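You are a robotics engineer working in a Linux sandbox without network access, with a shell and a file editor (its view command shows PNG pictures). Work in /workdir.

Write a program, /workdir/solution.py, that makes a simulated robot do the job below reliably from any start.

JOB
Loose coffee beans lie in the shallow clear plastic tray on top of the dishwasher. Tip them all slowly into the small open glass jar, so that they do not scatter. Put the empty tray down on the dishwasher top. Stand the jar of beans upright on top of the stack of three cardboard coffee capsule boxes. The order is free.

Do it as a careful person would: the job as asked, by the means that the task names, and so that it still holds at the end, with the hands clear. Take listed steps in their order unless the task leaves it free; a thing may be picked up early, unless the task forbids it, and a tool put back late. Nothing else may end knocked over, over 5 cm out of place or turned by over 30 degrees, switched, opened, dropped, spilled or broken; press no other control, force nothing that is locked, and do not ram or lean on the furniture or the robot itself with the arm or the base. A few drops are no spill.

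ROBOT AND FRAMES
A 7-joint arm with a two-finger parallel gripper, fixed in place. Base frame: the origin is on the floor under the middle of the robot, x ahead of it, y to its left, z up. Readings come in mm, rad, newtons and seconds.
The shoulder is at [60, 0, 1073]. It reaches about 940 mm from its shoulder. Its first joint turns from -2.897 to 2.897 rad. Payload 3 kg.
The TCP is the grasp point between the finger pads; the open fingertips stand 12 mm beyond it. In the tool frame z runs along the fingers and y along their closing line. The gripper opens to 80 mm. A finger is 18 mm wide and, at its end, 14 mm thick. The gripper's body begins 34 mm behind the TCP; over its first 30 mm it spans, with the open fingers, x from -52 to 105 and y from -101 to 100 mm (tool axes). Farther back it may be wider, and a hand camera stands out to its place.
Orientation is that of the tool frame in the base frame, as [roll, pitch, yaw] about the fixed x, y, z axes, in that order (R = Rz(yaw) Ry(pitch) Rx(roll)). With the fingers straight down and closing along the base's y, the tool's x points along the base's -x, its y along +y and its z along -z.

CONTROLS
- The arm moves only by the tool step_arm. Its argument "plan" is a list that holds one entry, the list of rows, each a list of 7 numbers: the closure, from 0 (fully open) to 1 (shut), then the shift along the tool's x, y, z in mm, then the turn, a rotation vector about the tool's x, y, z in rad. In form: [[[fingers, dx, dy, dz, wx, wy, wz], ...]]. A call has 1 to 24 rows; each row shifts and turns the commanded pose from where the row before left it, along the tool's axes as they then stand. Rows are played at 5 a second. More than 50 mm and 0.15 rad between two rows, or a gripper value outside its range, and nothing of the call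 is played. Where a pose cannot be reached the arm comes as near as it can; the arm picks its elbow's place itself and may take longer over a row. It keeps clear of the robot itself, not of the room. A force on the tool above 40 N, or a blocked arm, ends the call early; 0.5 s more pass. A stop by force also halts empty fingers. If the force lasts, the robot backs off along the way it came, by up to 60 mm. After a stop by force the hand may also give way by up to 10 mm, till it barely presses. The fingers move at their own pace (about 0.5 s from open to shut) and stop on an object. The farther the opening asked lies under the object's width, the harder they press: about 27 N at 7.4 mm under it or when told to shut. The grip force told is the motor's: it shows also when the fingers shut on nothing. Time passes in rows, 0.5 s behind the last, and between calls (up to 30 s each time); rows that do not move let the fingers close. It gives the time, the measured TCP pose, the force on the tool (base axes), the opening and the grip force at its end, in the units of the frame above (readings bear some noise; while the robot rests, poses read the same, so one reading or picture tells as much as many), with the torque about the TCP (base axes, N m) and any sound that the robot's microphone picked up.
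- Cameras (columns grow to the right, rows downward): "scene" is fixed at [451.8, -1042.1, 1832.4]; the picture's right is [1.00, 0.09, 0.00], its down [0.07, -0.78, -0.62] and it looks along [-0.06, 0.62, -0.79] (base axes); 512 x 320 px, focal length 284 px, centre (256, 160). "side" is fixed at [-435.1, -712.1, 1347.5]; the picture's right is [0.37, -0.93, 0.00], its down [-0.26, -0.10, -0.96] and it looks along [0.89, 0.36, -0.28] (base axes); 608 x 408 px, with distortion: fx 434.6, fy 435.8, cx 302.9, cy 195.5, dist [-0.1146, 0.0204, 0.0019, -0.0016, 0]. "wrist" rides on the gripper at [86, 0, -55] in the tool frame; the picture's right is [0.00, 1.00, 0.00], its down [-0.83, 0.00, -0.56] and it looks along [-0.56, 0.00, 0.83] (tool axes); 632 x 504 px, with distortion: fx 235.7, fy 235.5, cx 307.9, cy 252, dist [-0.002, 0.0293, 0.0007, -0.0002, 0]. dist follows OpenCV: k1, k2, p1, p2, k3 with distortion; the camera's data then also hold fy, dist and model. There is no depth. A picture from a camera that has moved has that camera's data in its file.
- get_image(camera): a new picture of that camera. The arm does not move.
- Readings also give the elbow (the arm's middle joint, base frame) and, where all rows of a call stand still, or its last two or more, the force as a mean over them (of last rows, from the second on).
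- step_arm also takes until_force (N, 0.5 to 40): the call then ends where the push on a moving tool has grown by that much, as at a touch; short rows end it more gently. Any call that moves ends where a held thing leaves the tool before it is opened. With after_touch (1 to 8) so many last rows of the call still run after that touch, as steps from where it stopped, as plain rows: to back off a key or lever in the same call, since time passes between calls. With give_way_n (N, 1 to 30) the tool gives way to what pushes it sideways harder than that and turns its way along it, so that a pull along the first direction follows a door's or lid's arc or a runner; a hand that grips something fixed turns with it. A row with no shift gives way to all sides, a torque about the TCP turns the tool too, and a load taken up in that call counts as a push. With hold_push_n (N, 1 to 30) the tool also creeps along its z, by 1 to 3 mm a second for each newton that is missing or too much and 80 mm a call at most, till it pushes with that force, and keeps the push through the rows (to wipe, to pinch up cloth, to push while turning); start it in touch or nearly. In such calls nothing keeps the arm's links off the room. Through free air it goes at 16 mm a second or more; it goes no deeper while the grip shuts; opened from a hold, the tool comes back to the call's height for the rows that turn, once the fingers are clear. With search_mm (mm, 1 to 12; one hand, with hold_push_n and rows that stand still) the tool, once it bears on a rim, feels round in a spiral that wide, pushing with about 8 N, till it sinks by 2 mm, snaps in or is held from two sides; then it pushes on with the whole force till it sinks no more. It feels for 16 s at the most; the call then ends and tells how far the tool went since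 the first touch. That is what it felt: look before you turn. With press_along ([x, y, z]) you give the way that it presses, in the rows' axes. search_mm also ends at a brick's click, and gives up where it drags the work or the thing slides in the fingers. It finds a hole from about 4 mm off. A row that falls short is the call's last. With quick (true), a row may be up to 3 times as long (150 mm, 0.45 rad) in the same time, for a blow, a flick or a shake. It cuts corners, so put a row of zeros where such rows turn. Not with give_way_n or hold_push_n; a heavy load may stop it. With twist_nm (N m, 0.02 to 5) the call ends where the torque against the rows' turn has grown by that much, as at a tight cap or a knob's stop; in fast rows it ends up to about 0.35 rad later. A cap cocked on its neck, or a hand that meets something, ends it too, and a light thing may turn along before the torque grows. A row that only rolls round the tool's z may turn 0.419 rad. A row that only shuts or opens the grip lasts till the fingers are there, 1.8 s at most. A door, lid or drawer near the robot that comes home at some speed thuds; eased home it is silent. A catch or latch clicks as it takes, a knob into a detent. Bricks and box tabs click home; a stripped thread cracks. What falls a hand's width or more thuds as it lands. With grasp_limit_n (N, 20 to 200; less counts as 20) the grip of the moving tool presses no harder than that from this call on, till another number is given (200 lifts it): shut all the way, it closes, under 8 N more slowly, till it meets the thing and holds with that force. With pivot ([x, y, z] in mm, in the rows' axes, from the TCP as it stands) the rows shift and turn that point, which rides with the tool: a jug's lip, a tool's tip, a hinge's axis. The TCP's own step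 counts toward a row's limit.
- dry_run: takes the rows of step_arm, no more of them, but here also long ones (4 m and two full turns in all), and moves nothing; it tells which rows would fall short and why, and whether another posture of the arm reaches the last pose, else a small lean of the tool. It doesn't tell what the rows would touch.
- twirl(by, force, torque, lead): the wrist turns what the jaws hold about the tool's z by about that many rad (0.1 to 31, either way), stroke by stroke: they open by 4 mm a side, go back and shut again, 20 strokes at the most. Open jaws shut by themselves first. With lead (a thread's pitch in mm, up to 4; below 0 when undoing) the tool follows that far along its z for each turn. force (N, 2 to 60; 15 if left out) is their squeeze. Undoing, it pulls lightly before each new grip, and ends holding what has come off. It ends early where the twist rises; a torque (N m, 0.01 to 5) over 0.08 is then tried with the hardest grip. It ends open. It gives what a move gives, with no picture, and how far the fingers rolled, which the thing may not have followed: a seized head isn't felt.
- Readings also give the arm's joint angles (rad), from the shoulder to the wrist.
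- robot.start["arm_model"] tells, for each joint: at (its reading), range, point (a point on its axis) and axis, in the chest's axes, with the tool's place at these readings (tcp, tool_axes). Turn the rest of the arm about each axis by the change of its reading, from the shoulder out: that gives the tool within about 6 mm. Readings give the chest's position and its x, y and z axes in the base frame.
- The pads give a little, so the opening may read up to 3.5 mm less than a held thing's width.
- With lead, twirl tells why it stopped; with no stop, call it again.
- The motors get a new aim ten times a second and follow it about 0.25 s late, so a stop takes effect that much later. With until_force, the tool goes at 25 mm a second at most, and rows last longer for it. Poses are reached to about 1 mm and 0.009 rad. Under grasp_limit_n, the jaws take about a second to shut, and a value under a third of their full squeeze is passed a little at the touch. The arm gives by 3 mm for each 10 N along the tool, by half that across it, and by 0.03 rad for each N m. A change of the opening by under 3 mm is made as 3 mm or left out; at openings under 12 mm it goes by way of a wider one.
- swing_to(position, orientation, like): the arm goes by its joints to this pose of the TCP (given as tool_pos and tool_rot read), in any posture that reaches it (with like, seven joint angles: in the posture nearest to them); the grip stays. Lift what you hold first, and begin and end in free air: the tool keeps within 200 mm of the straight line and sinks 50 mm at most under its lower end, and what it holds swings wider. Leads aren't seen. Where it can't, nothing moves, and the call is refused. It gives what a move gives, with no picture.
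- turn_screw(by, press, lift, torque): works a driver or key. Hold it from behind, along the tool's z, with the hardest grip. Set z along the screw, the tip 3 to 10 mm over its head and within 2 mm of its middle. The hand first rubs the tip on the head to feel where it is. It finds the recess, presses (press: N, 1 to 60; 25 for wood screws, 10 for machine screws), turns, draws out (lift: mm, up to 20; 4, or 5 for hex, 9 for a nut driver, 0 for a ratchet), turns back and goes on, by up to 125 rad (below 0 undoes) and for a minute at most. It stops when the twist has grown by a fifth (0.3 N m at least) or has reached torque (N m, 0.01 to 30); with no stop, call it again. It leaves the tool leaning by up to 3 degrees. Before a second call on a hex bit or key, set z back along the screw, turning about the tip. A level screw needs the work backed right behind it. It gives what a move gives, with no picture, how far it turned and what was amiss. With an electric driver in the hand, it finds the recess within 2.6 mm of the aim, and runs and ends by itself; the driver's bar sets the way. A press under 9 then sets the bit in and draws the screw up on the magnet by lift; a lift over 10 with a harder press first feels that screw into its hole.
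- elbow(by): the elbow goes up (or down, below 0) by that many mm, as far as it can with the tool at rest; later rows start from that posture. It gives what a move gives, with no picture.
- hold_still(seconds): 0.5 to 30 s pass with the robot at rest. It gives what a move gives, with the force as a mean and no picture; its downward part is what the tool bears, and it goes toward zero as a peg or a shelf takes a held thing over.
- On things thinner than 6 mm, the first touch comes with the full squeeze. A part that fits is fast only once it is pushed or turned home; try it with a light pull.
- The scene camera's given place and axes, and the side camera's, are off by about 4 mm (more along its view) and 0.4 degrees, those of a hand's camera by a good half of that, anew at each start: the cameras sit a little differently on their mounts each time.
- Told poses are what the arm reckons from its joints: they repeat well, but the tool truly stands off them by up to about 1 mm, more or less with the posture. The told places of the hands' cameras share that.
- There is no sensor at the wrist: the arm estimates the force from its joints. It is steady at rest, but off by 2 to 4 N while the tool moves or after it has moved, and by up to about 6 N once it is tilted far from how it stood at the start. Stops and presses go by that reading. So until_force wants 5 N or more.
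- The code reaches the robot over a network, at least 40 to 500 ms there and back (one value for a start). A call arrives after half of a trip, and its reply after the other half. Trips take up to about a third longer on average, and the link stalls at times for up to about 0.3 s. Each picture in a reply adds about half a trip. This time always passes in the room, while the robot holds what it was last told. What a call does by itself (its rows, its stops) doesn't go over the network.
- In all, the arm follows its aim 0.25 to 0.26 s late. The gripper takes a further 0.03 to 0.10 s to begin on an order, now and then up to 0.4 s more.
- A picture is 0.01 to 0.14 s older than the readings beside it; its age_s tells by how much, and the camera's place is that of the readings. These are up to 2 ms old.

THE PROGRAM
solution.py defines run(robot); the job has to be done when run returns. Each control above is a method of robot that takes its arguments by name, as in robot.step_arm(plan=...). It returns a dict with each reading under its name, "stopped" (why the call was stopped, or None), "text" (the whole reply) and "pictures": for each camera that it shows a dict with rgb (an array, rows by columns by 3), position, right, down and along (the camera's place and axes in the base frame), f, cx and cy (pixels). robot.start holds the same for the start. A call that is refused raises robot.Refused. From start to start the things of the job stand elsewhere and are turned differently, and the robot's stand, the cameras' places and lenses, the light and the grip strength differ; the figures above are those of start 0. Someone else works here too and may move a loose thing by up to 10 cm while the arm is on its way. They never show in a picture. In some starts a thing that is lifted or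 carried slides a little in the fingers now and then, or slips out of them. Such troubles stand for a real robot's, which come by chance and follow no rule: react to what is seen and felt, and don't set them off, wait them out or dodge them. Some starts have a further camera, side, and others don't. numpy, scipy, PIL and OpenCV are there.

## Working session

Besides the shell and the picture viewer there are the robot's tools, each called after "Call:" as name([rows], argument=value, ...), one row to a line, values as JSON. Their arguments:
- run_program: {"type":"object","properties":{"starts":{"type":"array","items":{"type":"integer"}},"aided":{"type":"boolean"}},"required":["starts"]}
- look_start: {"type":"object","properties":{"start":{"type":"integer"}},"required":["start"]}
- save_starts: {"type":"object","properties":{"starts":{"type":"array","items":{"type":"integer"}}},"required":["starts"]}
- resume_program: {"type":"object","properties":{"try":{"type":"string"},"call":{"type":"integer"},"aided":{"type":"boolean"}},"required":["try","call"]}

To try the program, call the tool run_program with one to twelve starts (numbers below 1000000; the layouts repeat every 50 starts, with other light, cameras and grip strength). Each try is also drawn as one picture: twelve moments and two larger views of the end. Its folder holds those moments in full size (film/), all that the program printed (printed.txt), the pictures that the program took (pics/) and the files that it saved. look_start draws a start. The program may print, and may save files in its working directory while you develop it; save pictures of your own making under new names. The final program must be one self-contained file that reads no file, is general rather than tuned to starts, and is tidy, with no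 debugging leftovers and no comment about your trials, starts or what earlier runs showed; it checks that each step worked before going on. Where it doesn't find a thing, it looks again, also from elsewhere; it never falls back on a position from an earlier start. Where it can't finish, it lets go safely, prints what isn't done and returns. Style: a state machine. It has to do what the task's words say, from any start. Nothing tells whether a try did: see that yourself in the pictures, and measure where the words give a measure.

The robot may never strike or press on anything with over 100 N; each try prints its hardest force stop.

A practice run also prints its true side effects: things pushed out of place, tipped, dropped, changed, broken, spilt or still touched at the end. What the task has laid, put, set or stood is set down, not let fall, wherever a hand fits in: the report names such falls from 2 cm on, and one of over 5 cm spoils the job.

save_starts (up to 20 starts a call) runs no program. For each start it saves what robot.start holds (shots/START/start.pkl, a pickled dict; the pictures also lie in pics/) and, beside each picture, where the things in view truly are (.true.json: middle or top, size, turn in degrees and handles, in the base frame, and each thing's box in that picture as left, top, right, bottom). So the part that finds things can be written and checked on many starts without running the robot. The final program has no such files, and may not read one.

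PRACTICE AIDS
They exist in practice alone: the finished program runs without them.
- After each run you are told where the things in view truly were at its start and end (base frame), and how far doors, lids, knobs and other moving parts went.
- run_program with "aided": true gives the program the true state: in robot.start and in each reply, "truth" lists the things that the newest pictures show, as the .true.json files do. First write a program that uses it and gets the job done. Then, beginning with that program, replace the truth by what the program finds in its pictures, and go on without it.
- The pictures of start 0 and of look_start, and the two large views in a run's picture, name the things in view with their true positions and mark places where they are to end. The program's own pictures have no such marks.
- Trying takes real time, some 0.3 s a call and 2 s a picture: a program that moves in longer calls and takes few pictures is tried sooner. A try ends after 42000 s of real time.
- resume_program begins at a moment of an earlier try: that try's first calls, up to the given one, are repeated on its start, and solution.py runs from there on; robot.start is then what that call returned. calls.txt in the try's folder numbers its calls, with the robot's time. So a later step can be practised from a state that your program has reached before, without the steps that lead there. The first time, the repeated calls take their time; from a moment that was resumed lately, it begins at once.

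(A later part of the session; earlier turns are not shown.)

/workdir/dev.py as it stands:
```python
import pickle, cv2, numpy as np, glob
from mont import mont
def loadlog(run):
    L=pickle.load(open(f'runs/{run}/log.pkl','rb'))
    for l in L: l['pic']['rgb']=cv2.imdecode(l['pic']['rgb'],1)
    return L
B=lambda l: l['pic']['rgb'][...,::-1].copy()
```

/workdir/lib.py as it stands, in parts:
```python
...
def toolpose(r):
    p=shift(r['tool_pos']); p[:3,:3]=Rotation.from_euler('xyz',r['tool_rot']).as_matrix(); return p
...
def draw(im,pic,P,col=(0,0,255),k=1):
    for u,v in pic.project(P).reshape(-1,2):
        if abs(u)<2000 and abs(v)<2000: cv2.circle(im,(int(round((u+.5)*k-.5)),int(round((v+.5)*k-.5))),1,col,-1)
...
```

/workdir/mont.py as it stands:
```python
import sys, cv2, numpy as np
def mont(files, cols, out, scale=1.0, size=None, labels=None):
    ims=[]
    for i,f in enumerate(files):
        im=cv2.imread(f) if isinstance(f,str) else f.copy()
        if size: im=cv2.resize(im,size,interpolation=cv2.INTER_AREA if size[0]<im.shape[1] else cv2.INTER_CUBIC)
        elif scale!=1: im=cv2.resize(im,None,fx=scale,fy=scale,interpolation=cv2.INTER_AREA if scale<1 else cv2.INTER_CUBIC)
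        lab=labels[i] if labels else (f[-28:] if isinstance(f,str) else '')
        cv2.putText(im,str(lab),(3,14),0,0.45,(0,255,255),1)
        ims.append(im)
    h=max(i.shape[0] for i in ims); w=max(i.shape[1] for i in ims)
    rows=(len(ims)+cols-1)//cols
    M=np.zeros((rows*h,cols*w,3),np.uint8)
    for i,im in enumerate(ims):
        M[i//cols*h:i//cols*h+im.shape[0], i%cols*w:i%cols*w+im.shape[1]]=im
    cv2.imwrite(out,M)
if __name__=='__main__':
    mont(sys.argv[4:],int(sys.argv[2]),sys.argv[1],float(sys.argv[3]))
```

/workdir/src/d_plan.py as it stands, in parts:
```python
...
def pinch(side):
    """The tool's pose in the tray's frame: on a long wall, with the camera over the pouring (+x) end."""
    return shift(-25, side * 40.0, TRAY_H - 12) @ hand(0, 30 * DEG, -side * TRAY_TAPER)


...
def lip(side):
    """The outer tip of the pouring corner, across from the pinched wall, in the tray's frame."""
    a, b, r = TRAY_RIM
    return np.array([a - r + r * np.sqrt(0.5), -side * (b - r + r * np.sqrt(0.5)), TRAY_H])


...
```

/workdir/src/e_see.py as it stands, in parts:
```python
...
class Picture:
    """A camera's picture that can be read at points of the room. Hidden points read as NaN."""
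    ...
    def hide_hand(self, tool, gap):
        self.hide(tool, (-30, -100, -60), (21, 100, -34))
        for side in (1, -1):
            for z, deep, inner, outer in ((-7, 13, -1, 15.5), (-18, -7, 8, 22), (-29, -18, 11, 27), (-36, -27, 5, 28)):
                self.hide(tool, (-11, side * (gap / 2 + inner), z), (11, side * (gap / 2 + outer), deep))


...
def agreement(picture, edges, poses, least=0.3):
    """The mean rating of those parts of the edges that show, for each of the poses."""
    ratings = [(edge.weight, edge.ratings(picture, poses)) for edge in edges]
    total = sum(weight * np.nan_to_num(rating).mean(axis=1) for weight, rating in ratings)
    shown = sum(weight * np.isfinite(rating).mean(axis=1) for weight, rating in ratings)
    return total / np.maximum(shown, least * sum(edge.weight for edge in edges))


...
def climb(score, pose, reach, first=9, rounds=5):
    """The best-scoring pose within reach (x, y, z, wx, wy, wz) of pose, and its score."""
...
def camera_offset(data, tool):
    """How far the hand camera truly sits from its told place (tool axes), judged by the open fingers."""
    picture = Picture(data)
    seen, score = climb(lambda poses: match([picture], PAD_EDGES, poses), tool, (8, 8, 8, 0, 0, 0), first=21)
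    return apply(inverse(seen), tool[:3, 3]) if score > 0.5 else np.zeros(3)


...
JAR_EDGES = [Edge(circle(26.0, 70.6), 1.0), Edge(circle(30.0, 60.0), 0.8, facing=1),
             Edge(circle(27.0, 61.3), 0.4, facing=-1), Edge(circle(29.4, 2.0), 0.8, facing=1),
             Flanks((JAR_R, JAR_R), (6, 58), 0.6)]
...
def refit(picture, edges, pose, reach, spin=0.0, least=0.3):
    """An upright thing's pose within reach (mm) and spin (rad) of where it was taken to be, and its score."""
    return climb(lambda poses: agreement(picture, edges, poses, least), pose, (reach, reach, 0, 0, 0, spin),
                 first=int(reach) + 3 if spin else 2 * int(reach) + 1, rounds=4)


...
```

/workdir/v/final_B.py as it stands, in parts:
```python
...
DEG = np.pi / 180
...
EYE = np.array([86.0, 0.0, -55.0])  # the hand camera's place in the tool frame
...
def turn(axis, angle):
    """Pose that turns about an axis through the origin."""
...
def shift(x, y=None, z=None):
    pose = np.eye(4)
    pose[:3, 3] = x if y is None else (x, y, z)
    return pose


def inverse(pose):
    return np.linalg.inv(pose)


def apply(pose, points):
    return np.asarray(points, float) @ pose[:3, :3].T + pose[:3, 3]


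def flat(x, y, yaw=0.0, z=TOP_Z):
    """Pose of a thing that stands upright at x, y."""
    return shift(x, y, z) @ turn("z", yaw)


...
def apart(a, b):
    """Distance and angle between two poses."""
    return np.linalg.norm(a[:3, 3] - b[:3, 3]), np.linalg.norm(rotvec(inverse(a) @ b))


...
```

Call:
run_program(starts=[356,358,311,312])

```text
start 356: the program ran to its end; ended at 417 s after 183 calls; force stops 0; side effects: none; picture: runs/034_start356/film.png
truly, at the start (base frame, mm): food box middle [271.0, -671.0, 880.0], turned -125.0 degrees; yoghurt jar middle [195.0, -532.0, 885.0], turned -97.0 degrees; dishwasher top top [285.0, -540.0, 850.0], turned -90.0 degrees; sealed box of medium roast capsules middle [688.0, -317.0, 1072.0], turned -90.0 degrees; capsule lid middle [500.0, -542.0, 1099.0], turned to -0.0 degrees (shut 0.0, open 85.0)
truly, at the end (base frame, mm): food box middle [294.0, -639.0, 880.0], turned -121.0 degrees; yoghurt jar middle [670.0, -320.0, 1152.0], turned -97.0 degrees; dishwasher top top [285.0, -540.0, 850.0], turned -90.0 degrees; sealed box of medium roast capsules middle [688.0, -317.0, 1072.0], turned -90.0 degrees; kettle switch middle [452.0, -657.0, 888.0], turned to 0.0 degrees (shut 0.0, open 14.0); kettle lid middle [523.0, -736.0, 1074.0], turned to -0.0 degrees (shut 0.0, open 82.0); capsule lid middle [500.0, -542.0, 1099.0], turned to -0.0 degrees (shut 0.0, open 85.0); glass kettle middle [501.0, -711.0, 973.0], turned 132.0 degrees; kettle base middle [525.0, -738.0, 861.0], turned 132.0 degrees; coffee machine middle [569.0, -551.0, 973.0], turned -97.0 degrees; dishwasher programme dial middle [156.0, -318.0, 790.0], turned to 0.0 degrees (shut 0.0, open 120.0)
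truly, parts that move: capsule lid turns from 0 (shut) to 85 (open) degrees: -0 at the start, -0 to -0 on the way, -0 at the end; coffee machine espresso button slides from 0 (shut) to 3 (open) mm: -0 at the start, -0 to -0 on the way, -0 at the end; coffee machine power button slides from 0 (shut) to 3 (open) mm: -0 at the start, -0 to -0 on the way, -0 at the end; kettle lid turns from 0 (shut) to 82 (open) degrees: -0 at the start, -0 to -0 on the way, -0 at the end; kettle switch turns from 0 (shut) to 14 (open) degrees: 0 at the start, 0 to 0 on the way, 0 at the end; dishwasher programme dial turns from 0 (shut) to 120 (open) degrees: 0 at the start, 0 to 0 on the way, 0 at the end; dishwasher start button slides from 0 (shut) to 3 (open) mm: -0 at the start, -0 to -0 on the way, -0 at the end; dishwasher door turns from 0 (shut) to 88 (open) degrees: 0 at the start, 0 to 0 on the way, 0 at the end
move_jar: the jar is no longer where it was
pour: the jar is not before the tray's corner

start 358: the program ran to its end; ended at 264 s after 145 calls; force stops 0; side effects: none; picture: runs/034_start358/film.png
truly, at the start (base frame, mm): food box middle [237.0, -745.0, 880.0], turned -108.0 degrees; yoghurt jar middle [312.0, -395.0, 885.0], turned -59.0 degrees; dishwasher top top [285.0, -540.0, 850.0], turned -90.0 degrees; sealed box of medium roast capsules middle [688.0, -317.0, 1072.0], turned -90.0 degrees
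truly, at the end (base frame, mm): food box middle [296.0, -710.0, 880.0], turned -120.0 degrees; yoghurt jar middle [672.0, -318.0, 1152.0], turned -60.0 degrees; dishwasher top top [285.0, -540.0, 850.0], turned -90.0 degrees; sealed box of medium roast capsules middle [688.0, -317.0, 1072.0], turned -90.0 degrees; kettle switch middle [452.0, -657.0, 888.0], turned to 0.0 degrees (shut 0.0, open 14.0); capsule lid middle [500.0, -542.0, 1099.0], turned to -0.0 degrees (shut 0.0, open 85.0); kettle lid middle [522.0, -736.0, 1074.0], turned to -0.0 degrees (shut 0.0, open 82.0); glass kettle middle [501.0, -711.0, 973.0], turned 132.0 degrees; coffee machine middle [569.0, -551.0, 973.0], turned -97.0 degrees; kettle base middle [525.0, -738.0, 861.0], turned 132.0 degrees; dishwasher start button middle [162.0, -368.0, 792.0], slid to -0.0 (shut 0.0, open 3.0); dishwasher programme dial middle [156.0, -318.0, 790.0], turned to 0.0 degrees (shut 0.0, open 120.0); water tank lid middle [684.0, -566.0, 1093.0], turned -90.0 degrees; coffee machine water tank middle [684.0, -566.0, 977.0], turned -90.0 degrees; dishwasher power button middle [162.0, -268.0, 792.0], slid to -0.0 (shut 0.0, open 3.0)
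truly, parts that move: capsule lid turns from 0 (shut) to 85 (open) degrees: -0 at the start, -0 to -0 on the way, -0 at the end; coffee machine lungo button slides from 0 (shut) to 3 (open) mm: -0 at the start, -0 to -0 on the way, -0 at the end; kettle lid turns from 0 (shut) to 82 (open) degrees: -0 at the start, -0 to -0 on the way, -0 at the end; kettle switch turns from 0 (shut) to 14 (open) degrees: 0 at the start, 0 to 0 on the way, 0 at the end; coffee machine espresso button slides from 0 (shut) to 3 (open) mm: -0 at the start, -0 to -0 on the way, -0 at the end; coffee machine power button slides from 0 (shut) to 3 (open) mm: -0 at the start, -0 to -0 on the way, -0 at the end; dishwasher start button slides from 0 (shut) to 3 (open) mm: -0 at the start, -0 to -0 on the way, -0 at the end; dishwasher programme dial turns from 0 (shut) to 120 (open) degrees: 0 at the start, 0 to 0 on the way, 0 at the end
stack_jar: the jar slid in the fingers

start 311: the program ran to its end; ended at 202 s after 127 calls; force stops 0; side effects: none; picture: runs/034_start311/film.png
truly, at the start (base frame, mm): food box middle [315.0, -693.0, 880.0], turned 87.0 degrees; yoghurt jar middle [364.0, -458.0, 885.0], turned -141.0 degrees; dishwasher top top [385.0, -540.0, 850.0], turned -90.0 degrees; sealed box of medium roast capsules middle [788.0, -317.0, 1072.0], turned -90.0 degrees; capsule lid middle [600.0, -542.0, 1099.0], turned to -0.0 degrees (shut 0.0, open 85.0)
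truly, at the end (base frame, mm): food box middle [396.0, -712.0, 880.0], turned 121.0 degrees; yoghurt jar middle [771.0, -319.0, 1152.0], turned -141.0 degrees; dishwasher top top [385.0, -540.0, 850.0], turned -90.0 degrees; sealed box of medium roast capsules middle [789.0, -317.0, 1072.0], turned -90.0 degrees; kettle switch middle [552.0, -657.0, 888.0], turned to 0.0 degrees (shut 0.0, open 14.0); capsule lid middle [600.0, -542.0, 1099.0], turned to -0.0 degrees (shut 0.0, open 85.0); kettle lid middle [622.0, -736.0, 1074.0], turned to -0.0 degrees (shut 0.0, open 82.0); glass kettle middle [601.0, -711.0, 973.0], turned 132.0 degrees; coffee machine middle [669.0, -551.0, 973.0], turned -97.0 degrees; kettle base middle [625.0, -738.0, 861.0], turned 132.0 degrees; dishwasher start button middle [262.0, -368.0, 792.0], slid to -0.0 (shut 0.0, open 3.0); dishwasher programme dial middle [256.0, -318.0, 790.0], turned to 0.0 degrees (shut 0.0, open 120.0); water tank lid middle [784.0, -566.0, 1093.0], turned -90.0 degrees; coffee machine water tank middle [784.0, -566.0, 977.0], turned -90.0 degrees; dishwasher power button middle [262.0, -268.0, 792.0], slid to -0.0 (shut 0.0, open 3.0)
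truly, parts that move: capsule lid turns from 0 (shut) to 85 (open) degrees: -0 at the start, -0 to -0 on the way, -0 at the end; kettle lid turns from 0 (shut) to 82 (open) degrees: -0 at the start, -0 to -0 on the way, -0 at the end; kettle switch turns from 0 (shut) to 14 (open) degrees: 0 at the start, 0 to 0 on the way, 0 at the end; coffee machine espresso button slides from 0 (shut) to 3 (open) mm: -0 at the start, -0 to -0 on the way, -0 at the end; coffee machine lungo button slides from 0 (shut) to 3 (open) mm: -0 at the start, -0 to -0 on the way, -0 at the end; dishwasher start button slides from 0 (shut) to 3 (open) mm: -0 at the start, -0 to -0 on the way, -0 at the end; dishwasher programme dial turns from 0 (shut) to 120 (open) degrees: 0 at the start, 0 to 0 on the way, 0 at the end; dishwasher power button slides from 0 (shut) to 3 (open) mm: -0 at the start, -0 to -0 on the way, -0 at the end

start 312: the program ran to its end; ended at 247 s after 137 calls; force stops 0; side effects: none; picture: runs/034_start312/film.png
truly, at the start (base frame, mm): food box middle [338.0, -605.0, 880.0], turned -168.0 degrees; yoghurt jar middle [431.0, -344.0, 885.0], turned -10.0 degrees; dishwasher top top [385.0, -490.0, 850.0], turned -90.0 degrees; sealed box of medium roast capsules middle [788.0, -267.0, 1072.0], turned -90.0 degrees; capsule lid middle [600.0, -492.0, 1099.0], turned to -0.0 degrees (shut 0.0, open 85.0)
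truly, at the end (base frame, mm): food box middle [367.0, -594.0, 880.0], turned -90.0 degrees; yoghurt jar middle [770.0, -267.0, 1152.0], turned -9.0 degrees; dishwasher top top [385.0, -490.0, 850.0], turned -90.0 degrees; sealed box of medium roast capsules middle [788.0, -267.0, 1072.0], turned -90.0 degrees; kettle switch middle [552.0, -607.0, 888.0], turned to 0.0 degrees (shut 0.0, open 14.0); capsule lid middle [600.0, -492.0, 1099.0], turned to -0.0 degrees (shut 0.0, open 85.0); kettle lid middle [623.0, -686.0, 1074.0], turned to -0.0 degrees (shut 0.0, open 82.0); glass kettle middle [601.0, -661.0, 973.0], turned 132.0 degrees; coffee machine middle [669.0, -501.0, 973.0], turned -97.0 degrees; kettle base middle [625.0, -688.0, 861.0], turned 132.0 degrees; coffee machine lungo button middle [707.0, -537.0, 1098.0], slid to -0.0 (shut 0.0, open 3.0); dishwasher programme dial middle [256.0, -268.0, 790.0], turned to 0.0 degrees (shut 0.0, open 120.0); water tank lid middle [784.0, -515.0, 1093.0], turned -90.0 degrees; coffee machine water tank middle [784.0, -515.0, 977.0], turned -90.0 degrees
truly, parts that move: capsule lid turns from 0 (shut) to 85 (open) degrees: -0 at the start, -0 to -0 on the way, -0 at the end; coffee machine power button slides from 0 (shut) to 3 (open) mm: -0 at the start, -0 to -0 on the way, -0 at the end; coffee machine espresso button slides from 0 (shut) to 3 (open) mm: -0 at the start, -0 to -0 on the way, -0 at the end; coffee machine lungo button slides from 0 (shut) to 3 (open) mm: -0 at the start, -0 to -0 on the way, -0 at the end; kettle lid turns from 0 (shut) to 82 (open) degrees: -0 at the start, -0 to -0 on the way, -0 at the end; kettle switch turns from 0 (shut) to 14 (open) degrees: 0 at the start, 0 to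 0 on the way, 0 at the end; dishwasher programme dial turns from 0 (shut) to 120 (open) degrees: 0 at the start, 0 to 0 on the way, 0 at the end; dishwasher door turns from 0 (shut) to 88 (open) degrees: 0 at the start, 0 to 0 on the way, 0 at the end
```

```bash
cd /workdir && python3 verify.py v/ver3.png 034_start356 034_start358 034_start311 034_start312 && cat runs/034_start356/printed.txt && cat runs/034_start356/calls.txt | cut -c1-150 | sed -n 1,120p
```

```text
move_jar: the jar is no longer where it was
pour: the jar is not before the tray's corner
1 0.6 s get_image
2 1.4 s get_image
3 2.1 s get_image
4 5.0 s step_arm
5 5.6 s get_image
6 9.5 s step_arm
7 10.1 s get_image
8 13.5 s step_arm
9 13.9 s get_image
10 20.6 s step_arm
11 21.1 s get_image
12 27.3 s step_arm
13 27.8 s get_image
14 45.4 s step_arm
15 51.2 s step_arm
16 55.5 s step_arm
17 56.0 s get_image
18 59.2 s step_arm
19 59.7 s get_image
20 62.6 s step_arm
21 63.0 s get_image
22 66.0 s step_arm
23 66.5 s get_image
24 69.6 s step_arm
25 70.1 s get_image
26 76.1 s step_arm
27 76.5 s get_image
28 97.4 s step_arm
29 100.0 s step_arm
30 101.2 s step_arm
31 102.9 s swing_to
32 104.1 s step_arm
33 104.6 s get_image
34 106.2 s step_arm
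35 106.6 s get_image
36 107.5 s dry_run
37 111.1 s step_arm
38 111.6 s get_image
39 113.9 s step_arm
40 115.5 s step_arm
41 116.0 s get_image
42 118.4 s step_arm
43 118.8 s get_image
44 121.1 s step_arm
45 121.6 s get_image
46 124.8 s step_arm
47 125.3 s get_image
48 127.4 s step_arm
49 129.4 s step_arm
50 129.9 s get_image
51 136.6 s step_arm
52 137.0 s get_image
53 138.9 s step_arm
54 139.4 s get_image
55 140.5 s dry_run
56 144.2 s step_arm
57 144.6 s get_image
58 151.5 s step_arm
59 153.1 s step_arm
60 153.5 s get_image
61 157.0 s step_arm
62 157.4 s get_image
63 160.9 s step_arm
64 161.4 s get_image
65 164.7 s step_arm
66 165.1 s get_image
67 168.5 s step_arm
68 169.0 s get_image
69 172.7 s step_arm
70 173.2 s get_image
71 176.8 s step_arm
72 177.3 s get_image
73 180.7 s step_arm
74 181.1 s get_image
75 187.5 s step_arm
76 191.5 s step_arm
77 192.1 s get_image
78 194.8 s step_arm
79 196.7 s step_arm
80 197.2 s get_image
81 199.9 s step_arm
82 200.3 s get_image
83 203.4 s step_arm
84 203.9 s get_image
85 208.0 s step_arm
86 209.2 s step_arm
87 210.7 s swing_to
88 211.8 s step_arm
89 212.3 s get_image
90 214.2 s step_arm
91 214.7 s get_image
92 215.7 s dry_run
93 219.3 s step_arm
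94 219.8 s get_image
95 226.6 s step_arm
96 228.3 s step_arm
97 228.8 s get_image
98 231.8 s step_arm
99 232.3 s get_image
100 235.5 s step_arm
101 236.0 s get_image
102 239.7 s step_arm
103 240.1 s get_image
104 243.7 s step_arm
105 244.2 s get_image
106 247.4 s step_arm
107 247.9 s get_image
108 252.0 s step_arm
109 252.4 s get_image
110 257.9 s step_arm
111 258.3 s get_image
112 262.7 s step_arm
113 263.2 s get_image
114 266.8 s step_arm
115 267.4 s get_image
116 271.1 s step_arm
117 271.6 s get_image
118 275.1 s step_arm
119 275.6 s get_image
120 282.4 s step_arm
```

View /workdir/v/ver3.png

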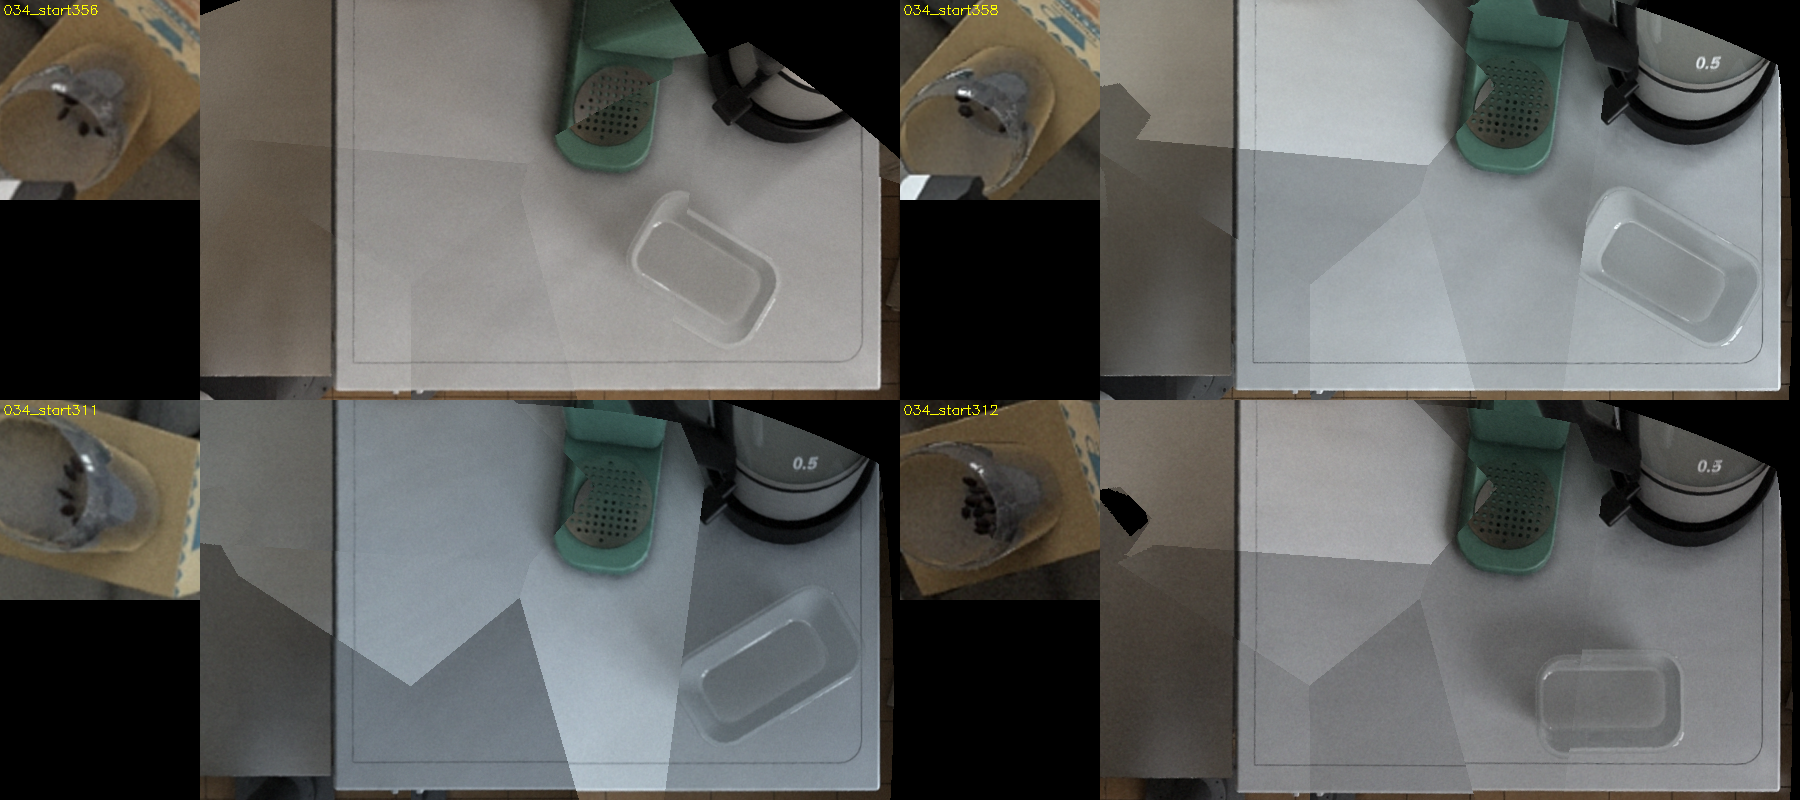

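```bash
cd /workdir && cat lib.py | head -70; ls runs/034_start356/pics | head -30; cat runs/034_start356/pics/$(ls runs/034_start356/pics | grep json | sed -n 10p)
```

```text
import pickle,glob,json,time
for f in ('a_head','b_kin','e_see','c_arm','d_plan','f_job'):
    exec(compile(open(f'/workdir/src/{f}.py').read(),f,'exec'))
from dev import loadlog,B
from mont import mont
def toolpose(r):
    p=shift(r['tool_pos']); p[:3,:3]=Rotation.from_euler('xyz',r['tool_rot']).as_matrix(); return p
def shot(s):
    st=pickle.load(open(f'shots/{s}/start.pkl','rb')); T={}
    for f in glob.glob(f'shots/{s}/pics/*.true.json'):
        j=json.load(open(f)); 
        for t in (j if isinstance(j,list) else j['things']):
            if 'size' in t: T[t['name']]=t
    return st,T
def truetop(T):
    D=T['dishwasher top']; return flat(*D['top'][:2],(D['yaw']+90)*DEG)@shift(-120,0,0)
SHOTS=sorted(int(d.split('/')[1]) for d in glob.glob('shots/*/start.pkl'))
def draw(im,pic,P,col=(0,0,255),k=1):
    for u,v in pic.project(P).reshape(-1,2):
        if abs(u)<2000 and abs(v)<2000: cv2.circle(im,(int(round((u+.5)*k-.5)),int(round((v+.5)*k-.5))),1,col,-1)
def logs(pattern):
    for d in sorted(glob.glob(f'runs/{pattern}')):
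        try: L=loadlog(d[5:])
        except FileNotFoundError: continue
        w=[l for l in L if l['cam']=='wrist'][0]; off=camera_offset(w['pic'],toolpose(w['reply']))
        for l in L:
            l['run']=d[5:]; l['off']=off; l['tool']=toolpose(l['reply'])
        yield d[5:],L
def picof(l,hide=True):
    if l['cam']!='wrist': return Picture(l['pic'])
    p=Picture(l['pic'],l['tool'][:3,:3]@l['off'])
    if hide: p.hide_hand(l['tool'],l['reply']['finger_gap'])
    return p
def truejar(T): c=T['yoghurt jar']['centre']; return flat(c[0],c[1],0,c[2]-35)
def truetray(T): c=T['food box']['centre']; return flat(c[0],c[1],T['food box']['yaw']*DEG,c[2]-30)
def plot(curves,xs,lo,hi,w=600,h=400,title=''):
    im=np.full((h,w,3),30,np.uint8); X=lambda x:int((x-xs[0])/(xs[-1]-xs[0])*(w-1)); Y=lambda y:int((hi-y)/(hi-lo)*(h-1))
    for x in np.arange(np.ceil(xs[0]),xs[-1]+.1,2): cv2.line(im,(X(x),0),(X(x),h),(60,60,60)); cv2.putText(im,'%g'%x,(X(x),h-4),0,.35,(200,200,200))
    cv2.line(im,(0,Y(0)),(w,Y(0)),(120,120,120)); rng=np.random.default_rng(1)
    for c in curves: cv2.polylines(im,[np.array([(X(x),Y(y)) for x,y in zip(xs,np.nan_to_num(c))],np.int32)],False,tuple(int(v) for v in rng.integers(90,255,3)),1,cv2.LINE_AA)
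    cv2.putText(im,title+' range %g..%g'%(lo,hi),(5,30),0,.5,(255,255,255)); return im
np.set_printoptions(suppress=True,precision=2,linewidth=160)
000_scene.json
000_scene.png
000_side.json
000_side.png
000_wrist.json
000_wrist.png
001_wrist.json
001_wrist.png
002_scene.json
002_scene.png
003_side.json
003_side.png
005_wrist.json
005_wrist.png
008_wrist.json
008_wrist.png
010_wrist.json
010_wrist.png
013_wrist.json
013_wrist.png
016_wrist.json
016_wrist.png
022_wrist.json
022_wrist.png
025_wrist.json
025_wrist.png
027_wrist.json
027_wrist.png
030_wrist.json
030_wrist.png
{"position": [270.4, -670.3, 1090.0], "right": [-1.0, 0.0008, 0.0011], "down": [0.0012, 0.9712, 0.2379], "along": [-0.0008, 0.2379, -0.9712], "f": 235.7, "cx": 307.9, "cy": 252.0, "fy": 235.5, "dist": [-0.002, 0.0293, 0.0007, -0.0002, 0], "model": "radial", "age_s": 0.02}
```

```bash
cd /workdir && cat > t_pourscore.py <<'E'
# scores of the jar sightings during the pour, from the saved pictures of unlogged runs
from lib import *
import sys,warnings; warnings.simplefilter('ignore')
C=np.eye(4); C[:3,:3]=np.array([[0,1,0],[-.829,0,-.559],[-.559,0,.829]]).T; C[:3,3]=EYE
def load(f):
    d=json.load(open(f)); d['rgb']=cv2.imread(f[:-5]+'.png')[...,::-1]; return d
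tiles=[];labels=[]
for r in sorted(sum((glob.glob('runs/'+p) for p in sys.argv[2:]),[])):
    fs=sorted(glob.glob(r+'/pics/*wrist.json')); d=load(fs[0]); off=camera_offset(d,Picture(d).pose@inverse(C)); out=[]
    back=54 if int(r[5:8])<34 else 50
    for f in fs:
        d=json.load(open(f)); cam=shift(d['position']); cam[:3,:3]=np.array([d['right'],d['down'],d['along']]).T; tool=cam@inverse(C)
        for side in (1,-1):
            tray=tool@inverse(pinch(side)); base=tray@turn('z',-side*45*DEG); tilt=np.arccos(np.clip(base[2,2],-1,1))/DEG
            if abs(base[2,1])<0.07 and base[2,0]<0 and apply(tray,lip(side))[2]<945 and min(abs(tilt-t) for t in (25,70,84))<4:
                way=np.arctan2(-base[0,1],base[1,1]); near=np.clip((tilt-10)/60,0,1)
                jar=flat(*apply(tray,lip(side))[:2],way)@shift(62-back*near,0,0)
                p=Picture(load(f),tool[:3,:3]@off); p.hide_hand(tool,8); j,s=refit(p,JAR_EDGES,jar,10,least=0.2)
                out.append('%.0f:%.2f(%.0f)'%(tilt,s,apart(j,jar)[0]))
                if tilt>60 and s<0.55 and sys.argv[1]!='-':
                    im=cv2.resize(cv2.imread(f[:-5]+'.png'),None,fx=1.0,fy=1.0); draw(im,p,apply(jar,JAR_EDGES[0].points)); tiles.append(im[100:480,120:520].copy()); labels.append(r[5:]+' '+out[-1])
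    print(r[5:],' '.join(out))
if tiles: mont(tiles[-8:],4,sys.argv[1],labels=labels[-8:])
E
python3 t_pourscore.py v/ps.png '029_*' '031_*' '034_*'
```

```text
029_start241 25:0.77(3) 69:0.71(2) 83:0.57(3)
029_start242 23:0.73(3) 68:0.87(2) 82:0.92(1)
029_start243 25:0.66(3) 71:0.71(2) 86:0.60(5) 25:0.61(3) 70:0.71(3) 85:0.64(1)
029_start244 26:0.49(6) 70:0.60(4) 84:0.60(3)
029_start245 25:0.68(4) 70:0.72(3) 84:0.68(2)
029_start246 25:0.79(3) 70:0.69(1) 84:0.61(1)
029_start247 25:0.87(3) 71:0.66(2) 85:0.66(4)
029_start248 25:0.84(5) 71:0.70(4) 84:0.74(3)
029_start249 26:0.80(5) 70:0.77(1) 85:0.73(2)
029_start251 26:0.79(5) 72:0.59(7) 83:0.45(2)
031_start301 26:0.69(4) 71:0.59(6) 86:0.45(8)
031_start302 26:0.65(2) 71:0.75(2) 85:0.75(2)
031_start303 26:0.60(3) 70:0.77(1) 83:0.62(3)
031_start304 25:0.86(4) 69:0.73(0) 82:0.66(2)
031_start305 25:0.85(4) 71:0.79(3) 84:0.82(2)
031_start306 25:0.52(3) 71:0.77(1) 85:0.47(3)
031_start307 23:0.69(0) 67:0.74(5) 81:0.52(3)
031_start308 24:0.66(3) 69:0.70(2) 83:0.60(2)
031_start309 25:0.80(2) 70:0.89(2) 84:0.93(2)
031_start310 24:0.68(4) 69:0.64(1) 84:0.54(3)
034_start311 25:0.77(3) 70:0.71(1) 85:0.47(3)
034_start312 26:0.78(5) 70:0.79(2) 84:0.82(1)
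034_start356 25:0.79(3) 70:0.64(1) 27:0.79(6) 72:0.49(5) 85:0.46(2)
034_start358 25:0.79(4) 70:0.59(3) 84:0.54(1)
```

View /workdir/v/ps.png

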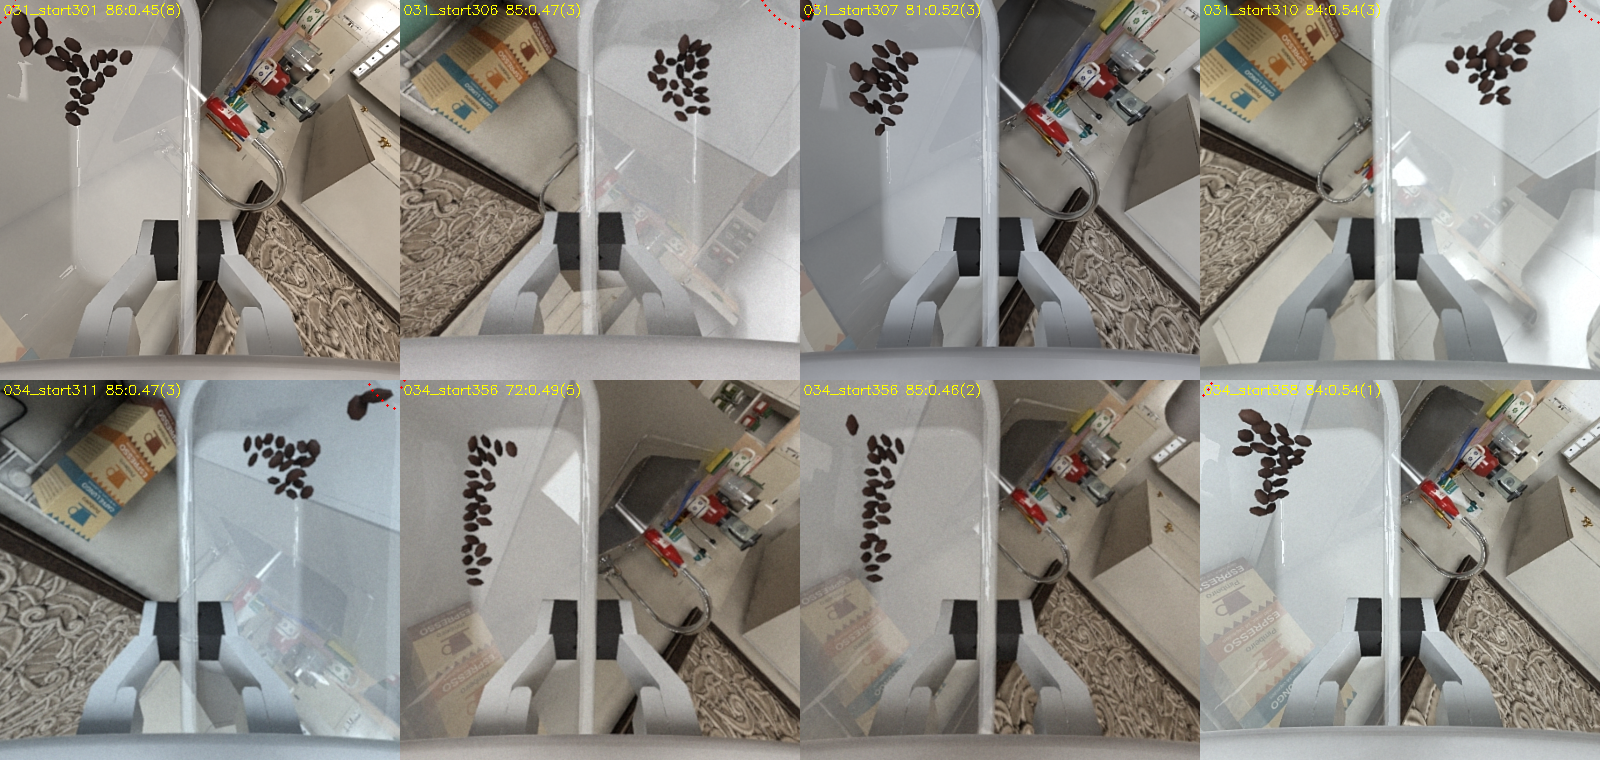

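```bash
cd /workdir && ls runs/034_start356/pics | grep png | tr '\n' ' '; echo; python3 - <<'E'
from lib import *
C=np.eye(4); C[:3,:3]=np.array([[0,1,0],[-.829,0,-.559],[-.559,0,.829]]).T; C[:3,3]=EYE
fs=sorted(glob.glob('runs/034_start356/pics/*wrist.json'))
for f in fs[20:36]:
    d=json.load(open(f)); cam=shift(d['position']); cam[:3,:3]=np.array([d['right'],d['down'],d['along']]).T; tool=cam@inverse(C)
    print(f[-14:],tool[:3,3],[round(np.arccos(np.clip((tool@inverse(pinch(s)))[2,2],-1,1))/DEG) for s in (1,-1)])
E
```

```text
000_scene.png 000_side.png 000_wrist.png 001_wrist.png 002_scene.png 003_side.png 005_wrist.png 008_wrist.png 010_wrist.png 013_wrist.png 016_wrist.png 022_wrist.png 025_wrist.png 027_wrist.png 030_wrist.png 032_wrist.png 035_wrist.png 043_wrist.png 045_wrist.png 049_wrist.png 052_wrist.png 055_wrist.png 057_wrist.png 060_wrist.png 063_wrist.png 066_wrist.png 068_wrist.png 072_wrist.png 076_wrist.png 078_wrist.png 080_wrist.png 083_wrist.png 085_wrist.png 088_wrist.png 090_wrist.png 092_wrist.png 096_wrist.png 099_wrist.png 102_wrist.png 104_wrist.png 110_wrist.png 112_wrist.png 115_wrist.png 119_wrist.png 121_wrist.png 123_wrist.png 126_wrist.png 128_wrist.png 130_wrist.png 132_wrist.png 135_wrist.png 137_wrist.png 140_wrist.png 142_wrist.png 144_wrist.png 147_wrist.png 150_wrist.png 152_wrist.png 154_wrist.png 157_wrist.png 159_wrist.png 162_wrist.png 165_wrist.png 167_wrist.png 169_wrist.png 172_wrist.png 174_wrist.png 177_wrist.png 180_wrist.png 182_wrist.png 185_wrist.png 187_wrist.png 189_wrist.png 191_wrist.png 193_wrist.png 197_wrist.png 199_wrist.png 202_wrist.png 205_wrist.png 207_wrist.png 209_wrist.png 211_wrist.png 213_wrist.png 215_wrist.png 
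063_wrist.json [ 242.55 -421.89  952.47] [31, 31]
066_wrist.json [ 252.7  -627.76  964.62] [14, 0]
068_wrist.json [ 252.14 -628.28  963.42] [14, 0]
072_wrist.json [ 253.13 -628.22  898.89] [14, 0]
076_wrist.json [ 253.35 -628.09  920.63] [14, 0]
078_wrist.json [ 264.71 -557.2   985.74] [14, 0]
080_wrist.json [ 289.97 -421.33  986.48] [15, 0]
083_wrist.json [ 310.86 -302.77  986.72] [13, 0]
085_wrist.json [ 319.83 -252.06  920.63] [14, 0]
088_wrist.json [ 313.04 -269.81  976.56] [18, 25]
090_wrist.json [ 296.91 -316.75 1022.75] [41, 50]
092_wrist.json [ 277.83 -365.83 1039.94] [61, 70]
096_wrist.json [ 323.24 -243.53  898.61] [14, 0]
099_wrist.json [ 322.8  -243.44  963.73] [14, 0]
102_wrist.json [ 372.29 -260.53 1008.66] [12, 12]
104_wrist.json [ 301.01 -405.5  1009.03] [13, 12]
```

```bash
cd /workdir && python3 - <<'E'
from lib import *
import warnings; warnings.simplefilter('ignore')
C=np.eye(4); C[:3,:3]=np.array([[0,1,0],[-.829,0,-.559],[-.559,0,.829]]).T; C[:3,3]=EYE
def load(f):
    d=json.load(open(f)); d['rgb']=cv2.imread(f[:-5]+'.png')[...,::-1]; return d
def toolof(d):
    cam=shift(d['position']); cam[:3,:3]=np.array([d['right'],d['down'],d['along']]).T; return cam@inverse(C)
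r='runs/034_start356/pics/'
d=load(r+'000_wrist.json'); off=camera_offset(d,toolof(d)); print(off)
tiles=[]
d=load(r+'088_wrist.json'); tool=toolof(d); tray=tool@inverse(pinch(-1)); base=tray@turn('z',45*DEG); way=np.arctan2(-base[0,1],base[1,1])
jar=flat(*apply(tray,lip(-1))[:2],way)@shift(62-50*.25,0,0); print(jar[:3,3])
for n in ('063','088','090','092','099','102','104','110'):
    d=load(r+n+'_wrist.json'); tool=toolof(d); p=Picture(d,tool[:3,:3]@off); p.hide_hand(tool,8)
    res=[]
    for dx,dy in ((0,0),(.5,.5),(2.3,-1.4),(-3.2,2.6),(4,4.5)):
        j,s=refit(p,JAR_EDGES,shift(dx,dy,0)@jar,10,least=.2); res.append('%.2f %s'%(s,j[:2,3].round(1)))
    print(n,res)
    im=cv2.imread(r+n+'_wrist.png')
    if n in('088','090','092'):
        for e in JAR_EDGES[:4]: draw(im,p,apply(j,e.points))
        tiles.append(im)
mont(tiles,3,'v/ps.png')
E
```

```text
[ 0.35  0.75 -0.6 ]
[ 241.88 -421.4   850.  ]
063 ['0.92 [ 242.1 -422. ]', '0.92 [ 242.  -422.1]', '0.92 [ 241.9 -422.1]', '0.92 [ 242. -422.]', '0.92 [ 242. -422.]']
088 ['0.79 [ 240.4 -423.4]', '0.79 [ 240.3 -423.3]', '0.79 [ 240.3 -423.4]', '0.79 [ 240.3 -423.4]', '0.79 [ 240.3 -423.4]']
090 ['0.74 [ 244.8 -425.8]', '0.74 [ 244.8 -425.8]', '0.64 [ 240.3 -425.5]', '0.65 [ 240.  -423.4]', '0.74 [ 244.9 -425.8]']
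092 ['0.64 [ 241.9 -423.1]', '0.64 [ 242.  -423.1]', '0.64 [ 241.9 -423.2]', '0.63 [ 241.9 -423.2]', '0.63 [ 241.9 -423.1]']
099 ['0.69 [ 239.7 -425.2]', '0.69 [ 239.6 -425.2]', '0.69 [ 239.7 -425.3]', '0.69 [ 239.6 -425.3]', '0.69 [ 239.6 -425.3]']
102 ['0.81 [ 240.9 -422.9]', '0.81 [ 238.8 -424.8]', '0.81 [ 240.9 -422.8]', '0.81 [ 240.9 -422.8]', '0.80 [ 238.8 -424.8]']
104 ['1.10 [ 241.4 -420.8]', '1.10 [ 241.4 -420.9]', '1.10 [ 241.4 -420.9]', '1.10 [ 241.4 -420.9]', '1.10 [ 241.4 -420.8]']
110 ['0.71 [ 239.4 -424.6]', '0.71 [ 239.4 -424.6]', '0.70 [ 241.3 -424.9]', '0.71 [ 239.5 -424.6]', '0.71 [ 239.4 -424.7]']
```

View /workdir/v/ps.png

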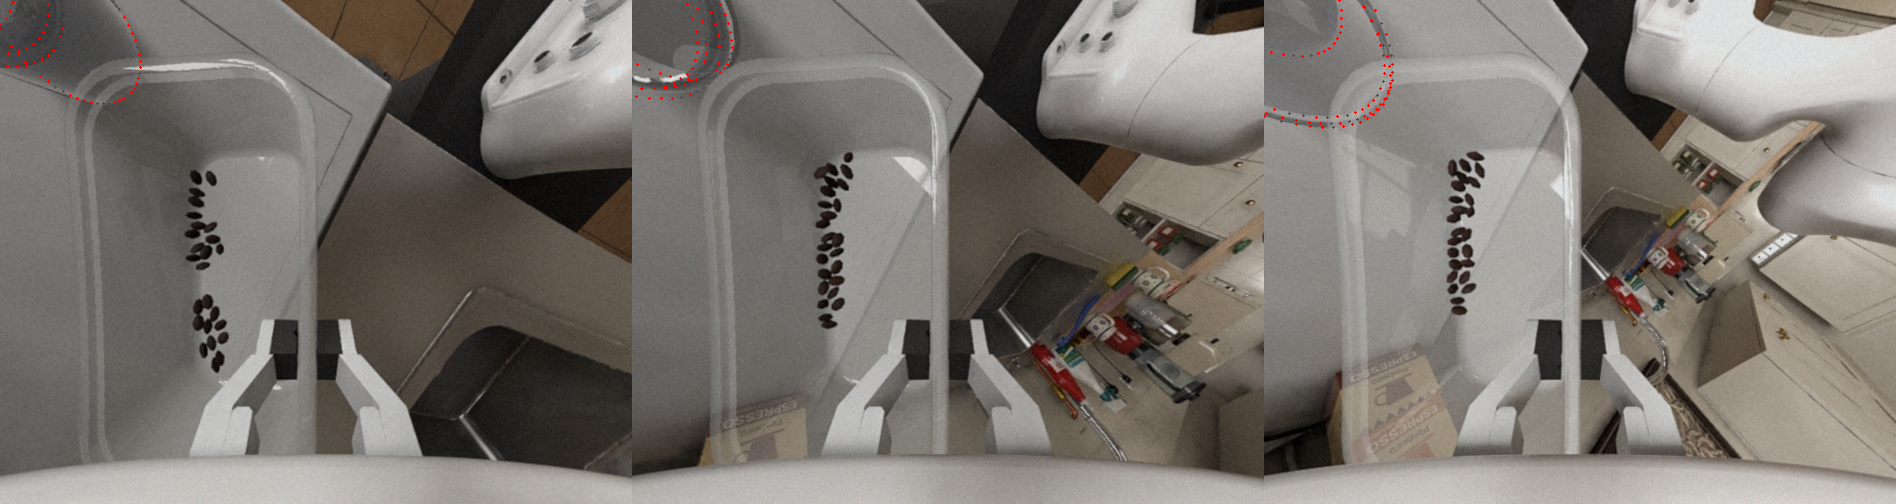

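Call:
save_starts(starts=[356])

```text
shots/356: start.pkl, pics/000_scene.true.json, pics/000_wrist.true.json, pics/000_side.true.json
```

```bash
cd /workdir && python3 - <<'E'
from lib import *
import warnings; warnings.simplefilter('ignore')
st=pickle.load(open('shots/356/start.pkl','rb'))
w=st['pictures']['wrist']; tool0=toolpose(st)
print({k:v for k,v in w.items() if k!='rgb'})
off=camera_offset(w,tool0); print('off',off)
C=inverse(tool0)@Picture(w).pose; print(np.round(C,4).tolist())
def load(f):
    d=json.load(open(f)); d['rgb']=cv2.imread(f[:-5]+'.png')[...,::-1]; return d
r='runs/034_start356/pics/'
d0=load(r+'000_wrist.json'); print('same rgb',np.abs(d0['rgb'].astype(int)-w['rgb']).mean(), camera_offset(d0,tool0))
d=load(r+'092_wrist.json'); tool=Picture(d).pose@inverse(C)
jar=flat(242,-422)
for o in (off,off+[.5,0,0],off-[.5,0,0],off+[0,.5,0],off-[0,.5,0],off+[0,0,.5],off-[0,0,.5],off+[0,0,1],off-[0,0,1],0*off):
    p=Picture(d,tool[:3,:3]@o); p.hide_hand(tool,8); j,s=refit(p,JAR_EDGES,jar,10,least=.2); print(o,'%.2f'%s,j[:2,3])
p=Picture(d,tool[:3,:3]@off); p.hide_hand(tool,8)
rng=np.random.default_rng(0)
print(np.array([refit(p,JAR_EDGES,shift(*rng.uniform(-2,2,2),0)@jar@turn('z',rng.uniform(0,6.3)),10,least=.2)[1] for _ in range(30)]))
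E
```

```text
{'position': array([ 147.2, -379.5, 1347.1]), 'right': array([ 0.,  1., -0.]), 'down': array([ 0.83, -0.  ,  0.56]), 'along': array([ 0.56, -0.  , -0.83]), 'f': 235.7, 'cx': 307.9, 'cy': 252.0, 'fy': 235.5, 'dist': array([-0.  ,  0.03,  0.  , -0.  ,  0.  ]), 'model': 'radial', 'age_s': 0.049}
off [ 0.65  0.5  -0.3 ]
[[-0.0004, -0.827, -0.5622, 85.9002], [1.0, 0.0005, -0.0014, 0.3817], [0.0014, -0.5622, 0.827, -54.9998], [0.0, 0.0, 0.0, 1.0]]
same rgb 4.185921907440895e-06 [ 0.65  0.5  -0.3 ]
[ 0.65  0.5  -0.3 ] 0.62 [ 241.62 -423.5 ]
[ 1.15  0.5  -0.3 ] 0.61 [ 241.12 -423.75]
[ 0.15  0.5  -0.3 ] 0.62 [ 242.12 -423.25]
[ 0.65  1.   -0.3 ] 0.63 [ 241.5  -423.12]
[ 0.65  0.   -0.3 ] 0.60 [ 241.75 -424.  ]
[0.65 0.5  0.2 ] 0.60 [ 241.5  -423.38]
[ 0.65  0.5  -0.8 ] 0.63 [ 241.75 -423.75]
[0.65 0.5  0.7 ] 0.59 [ 241.25 -423.  ]
[ 0.65  0.5  -1.3 ] 0.64 [ 242. -424.]
[ 0.  0. -0.] 0.61 [ 242.38 -423.5 ]
[0.51 0.54 0.48 0.6  0.62 0.53 0.53 0.48 0.62 0.53 0.53 0.54 0.54 0.61 0.62 0.61 0.58 0.52 0.5  0.62 0.61 0.55 0.53 0.61 0.62 0.61 0.52 0.6  0.62 0.62]
```

```bash
cd /workdir && cat > t_pourscore2.py <<'E'
from lib import *
import sys,warnings; warnings.simplefilter('ignore')
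C=np.eye(4); C[:3,:3]=np.array([[0,1,0],[-.827,0,-.5622],[-.5622,0,.827]]).T; C[:3,3]=EYE
def load(f):
    d=json.load(open(f)); d['rgb']=cv2.imread(f[:-5]+'.png')[...,::-1]; return d
rng=np.random.default_rng(0); R={}
def fine(p,edges,pose,n): return climb(lambda poses: agreement(p,edges,poses,0.2),pose,(10,10,0,0,0,0),first=n,rounds=3)
for r in sorted(sum((glob.glob('runs/'+p) for p in sys.argv[1:]),[])):
    fs=sorted(glob.glob(r+'/pics/*wrist.json')); d=load(fs[0]); off=camera_offset(d,Picture(d).pose@inverse(C))
    back=54 if int(r[5:8])<34 else 50
    for f in fs:
        d=json.load(open(f)); cam=shift(d['position']); cam[:3,:3]=np.array([d['right'],d['down'],d['along']]).T; tool=cam@inverse(C)
        for side in (1,-1):
            tray=tool@inverse(pinch(side)); base=tray@turn('z',-side*45*DEG); tilt=np.arccos(np.clip(base[2,2],-1,1))/DEG
            if abs(base[2,1])<0.07 and base[2,0]<0 and apply(tray,lip(side))[2]<945 and min(abs(tilt-t) for t in (25,70,84))<4:
                way=np.arctan2(-base[0,1],base[1,1]); near=np.clip((tilt-10)/60,0,1); t=min((25,70,84),key=lambda t:abs(t-tilt))
                jar=flat(*apply(tray,lip(side))[:2],way)@shift(62-back*near,0,0)
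                p=Picture(load(f),tool[:3,:3]@off); p.hide_hand(tool,8)
                js=[shift(*rng.uniform(-2,2,2),0)@jar@turn('z',rng.uniform(0,6.3)) for _ in range(6)]
                a=min(fine(p,JAR_EDGES,j,21)[1] for j in js); b=min(fine(p,JAR_EDGES,j,41)[1] for j in js)
                fl=[fine(p,JAR_EDGES,shift(30*np.cos(x),30*np.sin(x),0)@jar,21)[1] for x in np.arange(6)*60*DEG]
                R.setdefault(t,[]).append((a,b,np.median(fl),max(fl)))
for t,v in R.items():
    print(t); print(np.sort(np.array(v),axis=0).T)
E
time python3 t_pourscore2.py '029_*' '031_*' '034_*'
```

```text
25
[[0.49 0.54 0.57 0.59 0.6  0.6  0.63 0.65 0.66 0.66 0.67 0.73 0.73 0.75 0.75 0.75 0.76 0.76 0.77 0.78 0.78 0.79 0.8  0.8  0.84 0.86]
 [0.49 0.54 0.57 0.59 0.61 0.62 0.63 0.66 0.67 0.67 0.67 0.73 0.74 0.76 0.76 0.77 0.77 0.77 0.77 0.78 0.78 0.79 0.8  0.81 0.84 0.86]
 [0.1  0.11 0.13 0.13 0.13 0.13 0.14 0.14 0.14 0.15 0.15 0.15 0.15 0.15 0.16 0.16 0.16 0.17 0.17 0.18 0.18 0.18 0.18 0.19 0.23 0.25]
 [0.2  0.21 0.25 0.25 0.26 0.26 0.27 0.27 0.27 0.27 0.28 0.29 0.29 0.3  0.31 0.31 0.32 0.32 0.32 0.32 0.34 0.34 0.35 0.35 0.37 0.43]]
70
[[0.47 0.48 0.54 0.55 0.55 0.57 0.61 0.62 0.64 0.64 0.65 0.65 0.67 0.67 0.67 0.68 0.68 0.68 0.69 0.7  0.71 0.73 0.75 0.75 0.82 0.88]
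 [0.47 0.52 0.54 0.56 0.57 0.58 0.63 0.64 0.65 0.66 0.67 0.67 0.67 0.68 0.68 0.68 0.69 0.7  0.71 0.71 0.74 0.76 0.76 0.77 0.84 0.88]
 [0.13 0.14 0.15 0.16 0.16 0.16 0.17 0.17 0.17 0.17 0.18 0.18 0.18 0.18 0.19 0.19 0.19 0.19 0.2  0.23 0.23 0.23 0.24 0.25 0.25 0.25]
 [0.18 0.19 0.19 0.2  0.21 0.22 0.22 0.23 0.24 0.24 0.25 0.26 0.27 0.27 0.27 0.28 0.28 0.3  0.3  0.3  0.33 0.36 0.37 0.4  0.41 0.52]]
84
[[0.32 0.38 0.41 0.43 0.46 0.47 0.48 0.49 0.5  0.51 0.54 0.56 0.57 0.58 0.6  0.62 0.65 0.65 0.66 0.68 0.75 0.81 0.81 0.91 0.93]
 [0.38 0.39 0.42 0.43 0.46 0.47 0.48 0.49 0.51 0.52 0.54 0.57 0.59 0.6  0.63 0.65 0.66 0.66 0.67 0.69 0.75 0.82 0.82 0.91 0.93]
 [0.11 0.11 0.12 0.12 0.12 0.13 0.13 0.13 0.13 0.13 0.13 0.13 0.14 0.14 0.14 0.14 0.14 0.15 0.15 0.15 0.16 0.16 0.16 0.17 0.18]
 [0.14 0.15 0.15 0.16 0.16 0.16 0.17 0.19 0.19 0.19 0.2  0.2  0.2  0.21 0.21 0.21 0.21 0.22 0.23 0.23 0.23 0.24 0.25 0.27 0.31]]
real	1m46.758s
user	1m46.439s
sys	0m1.984s
```

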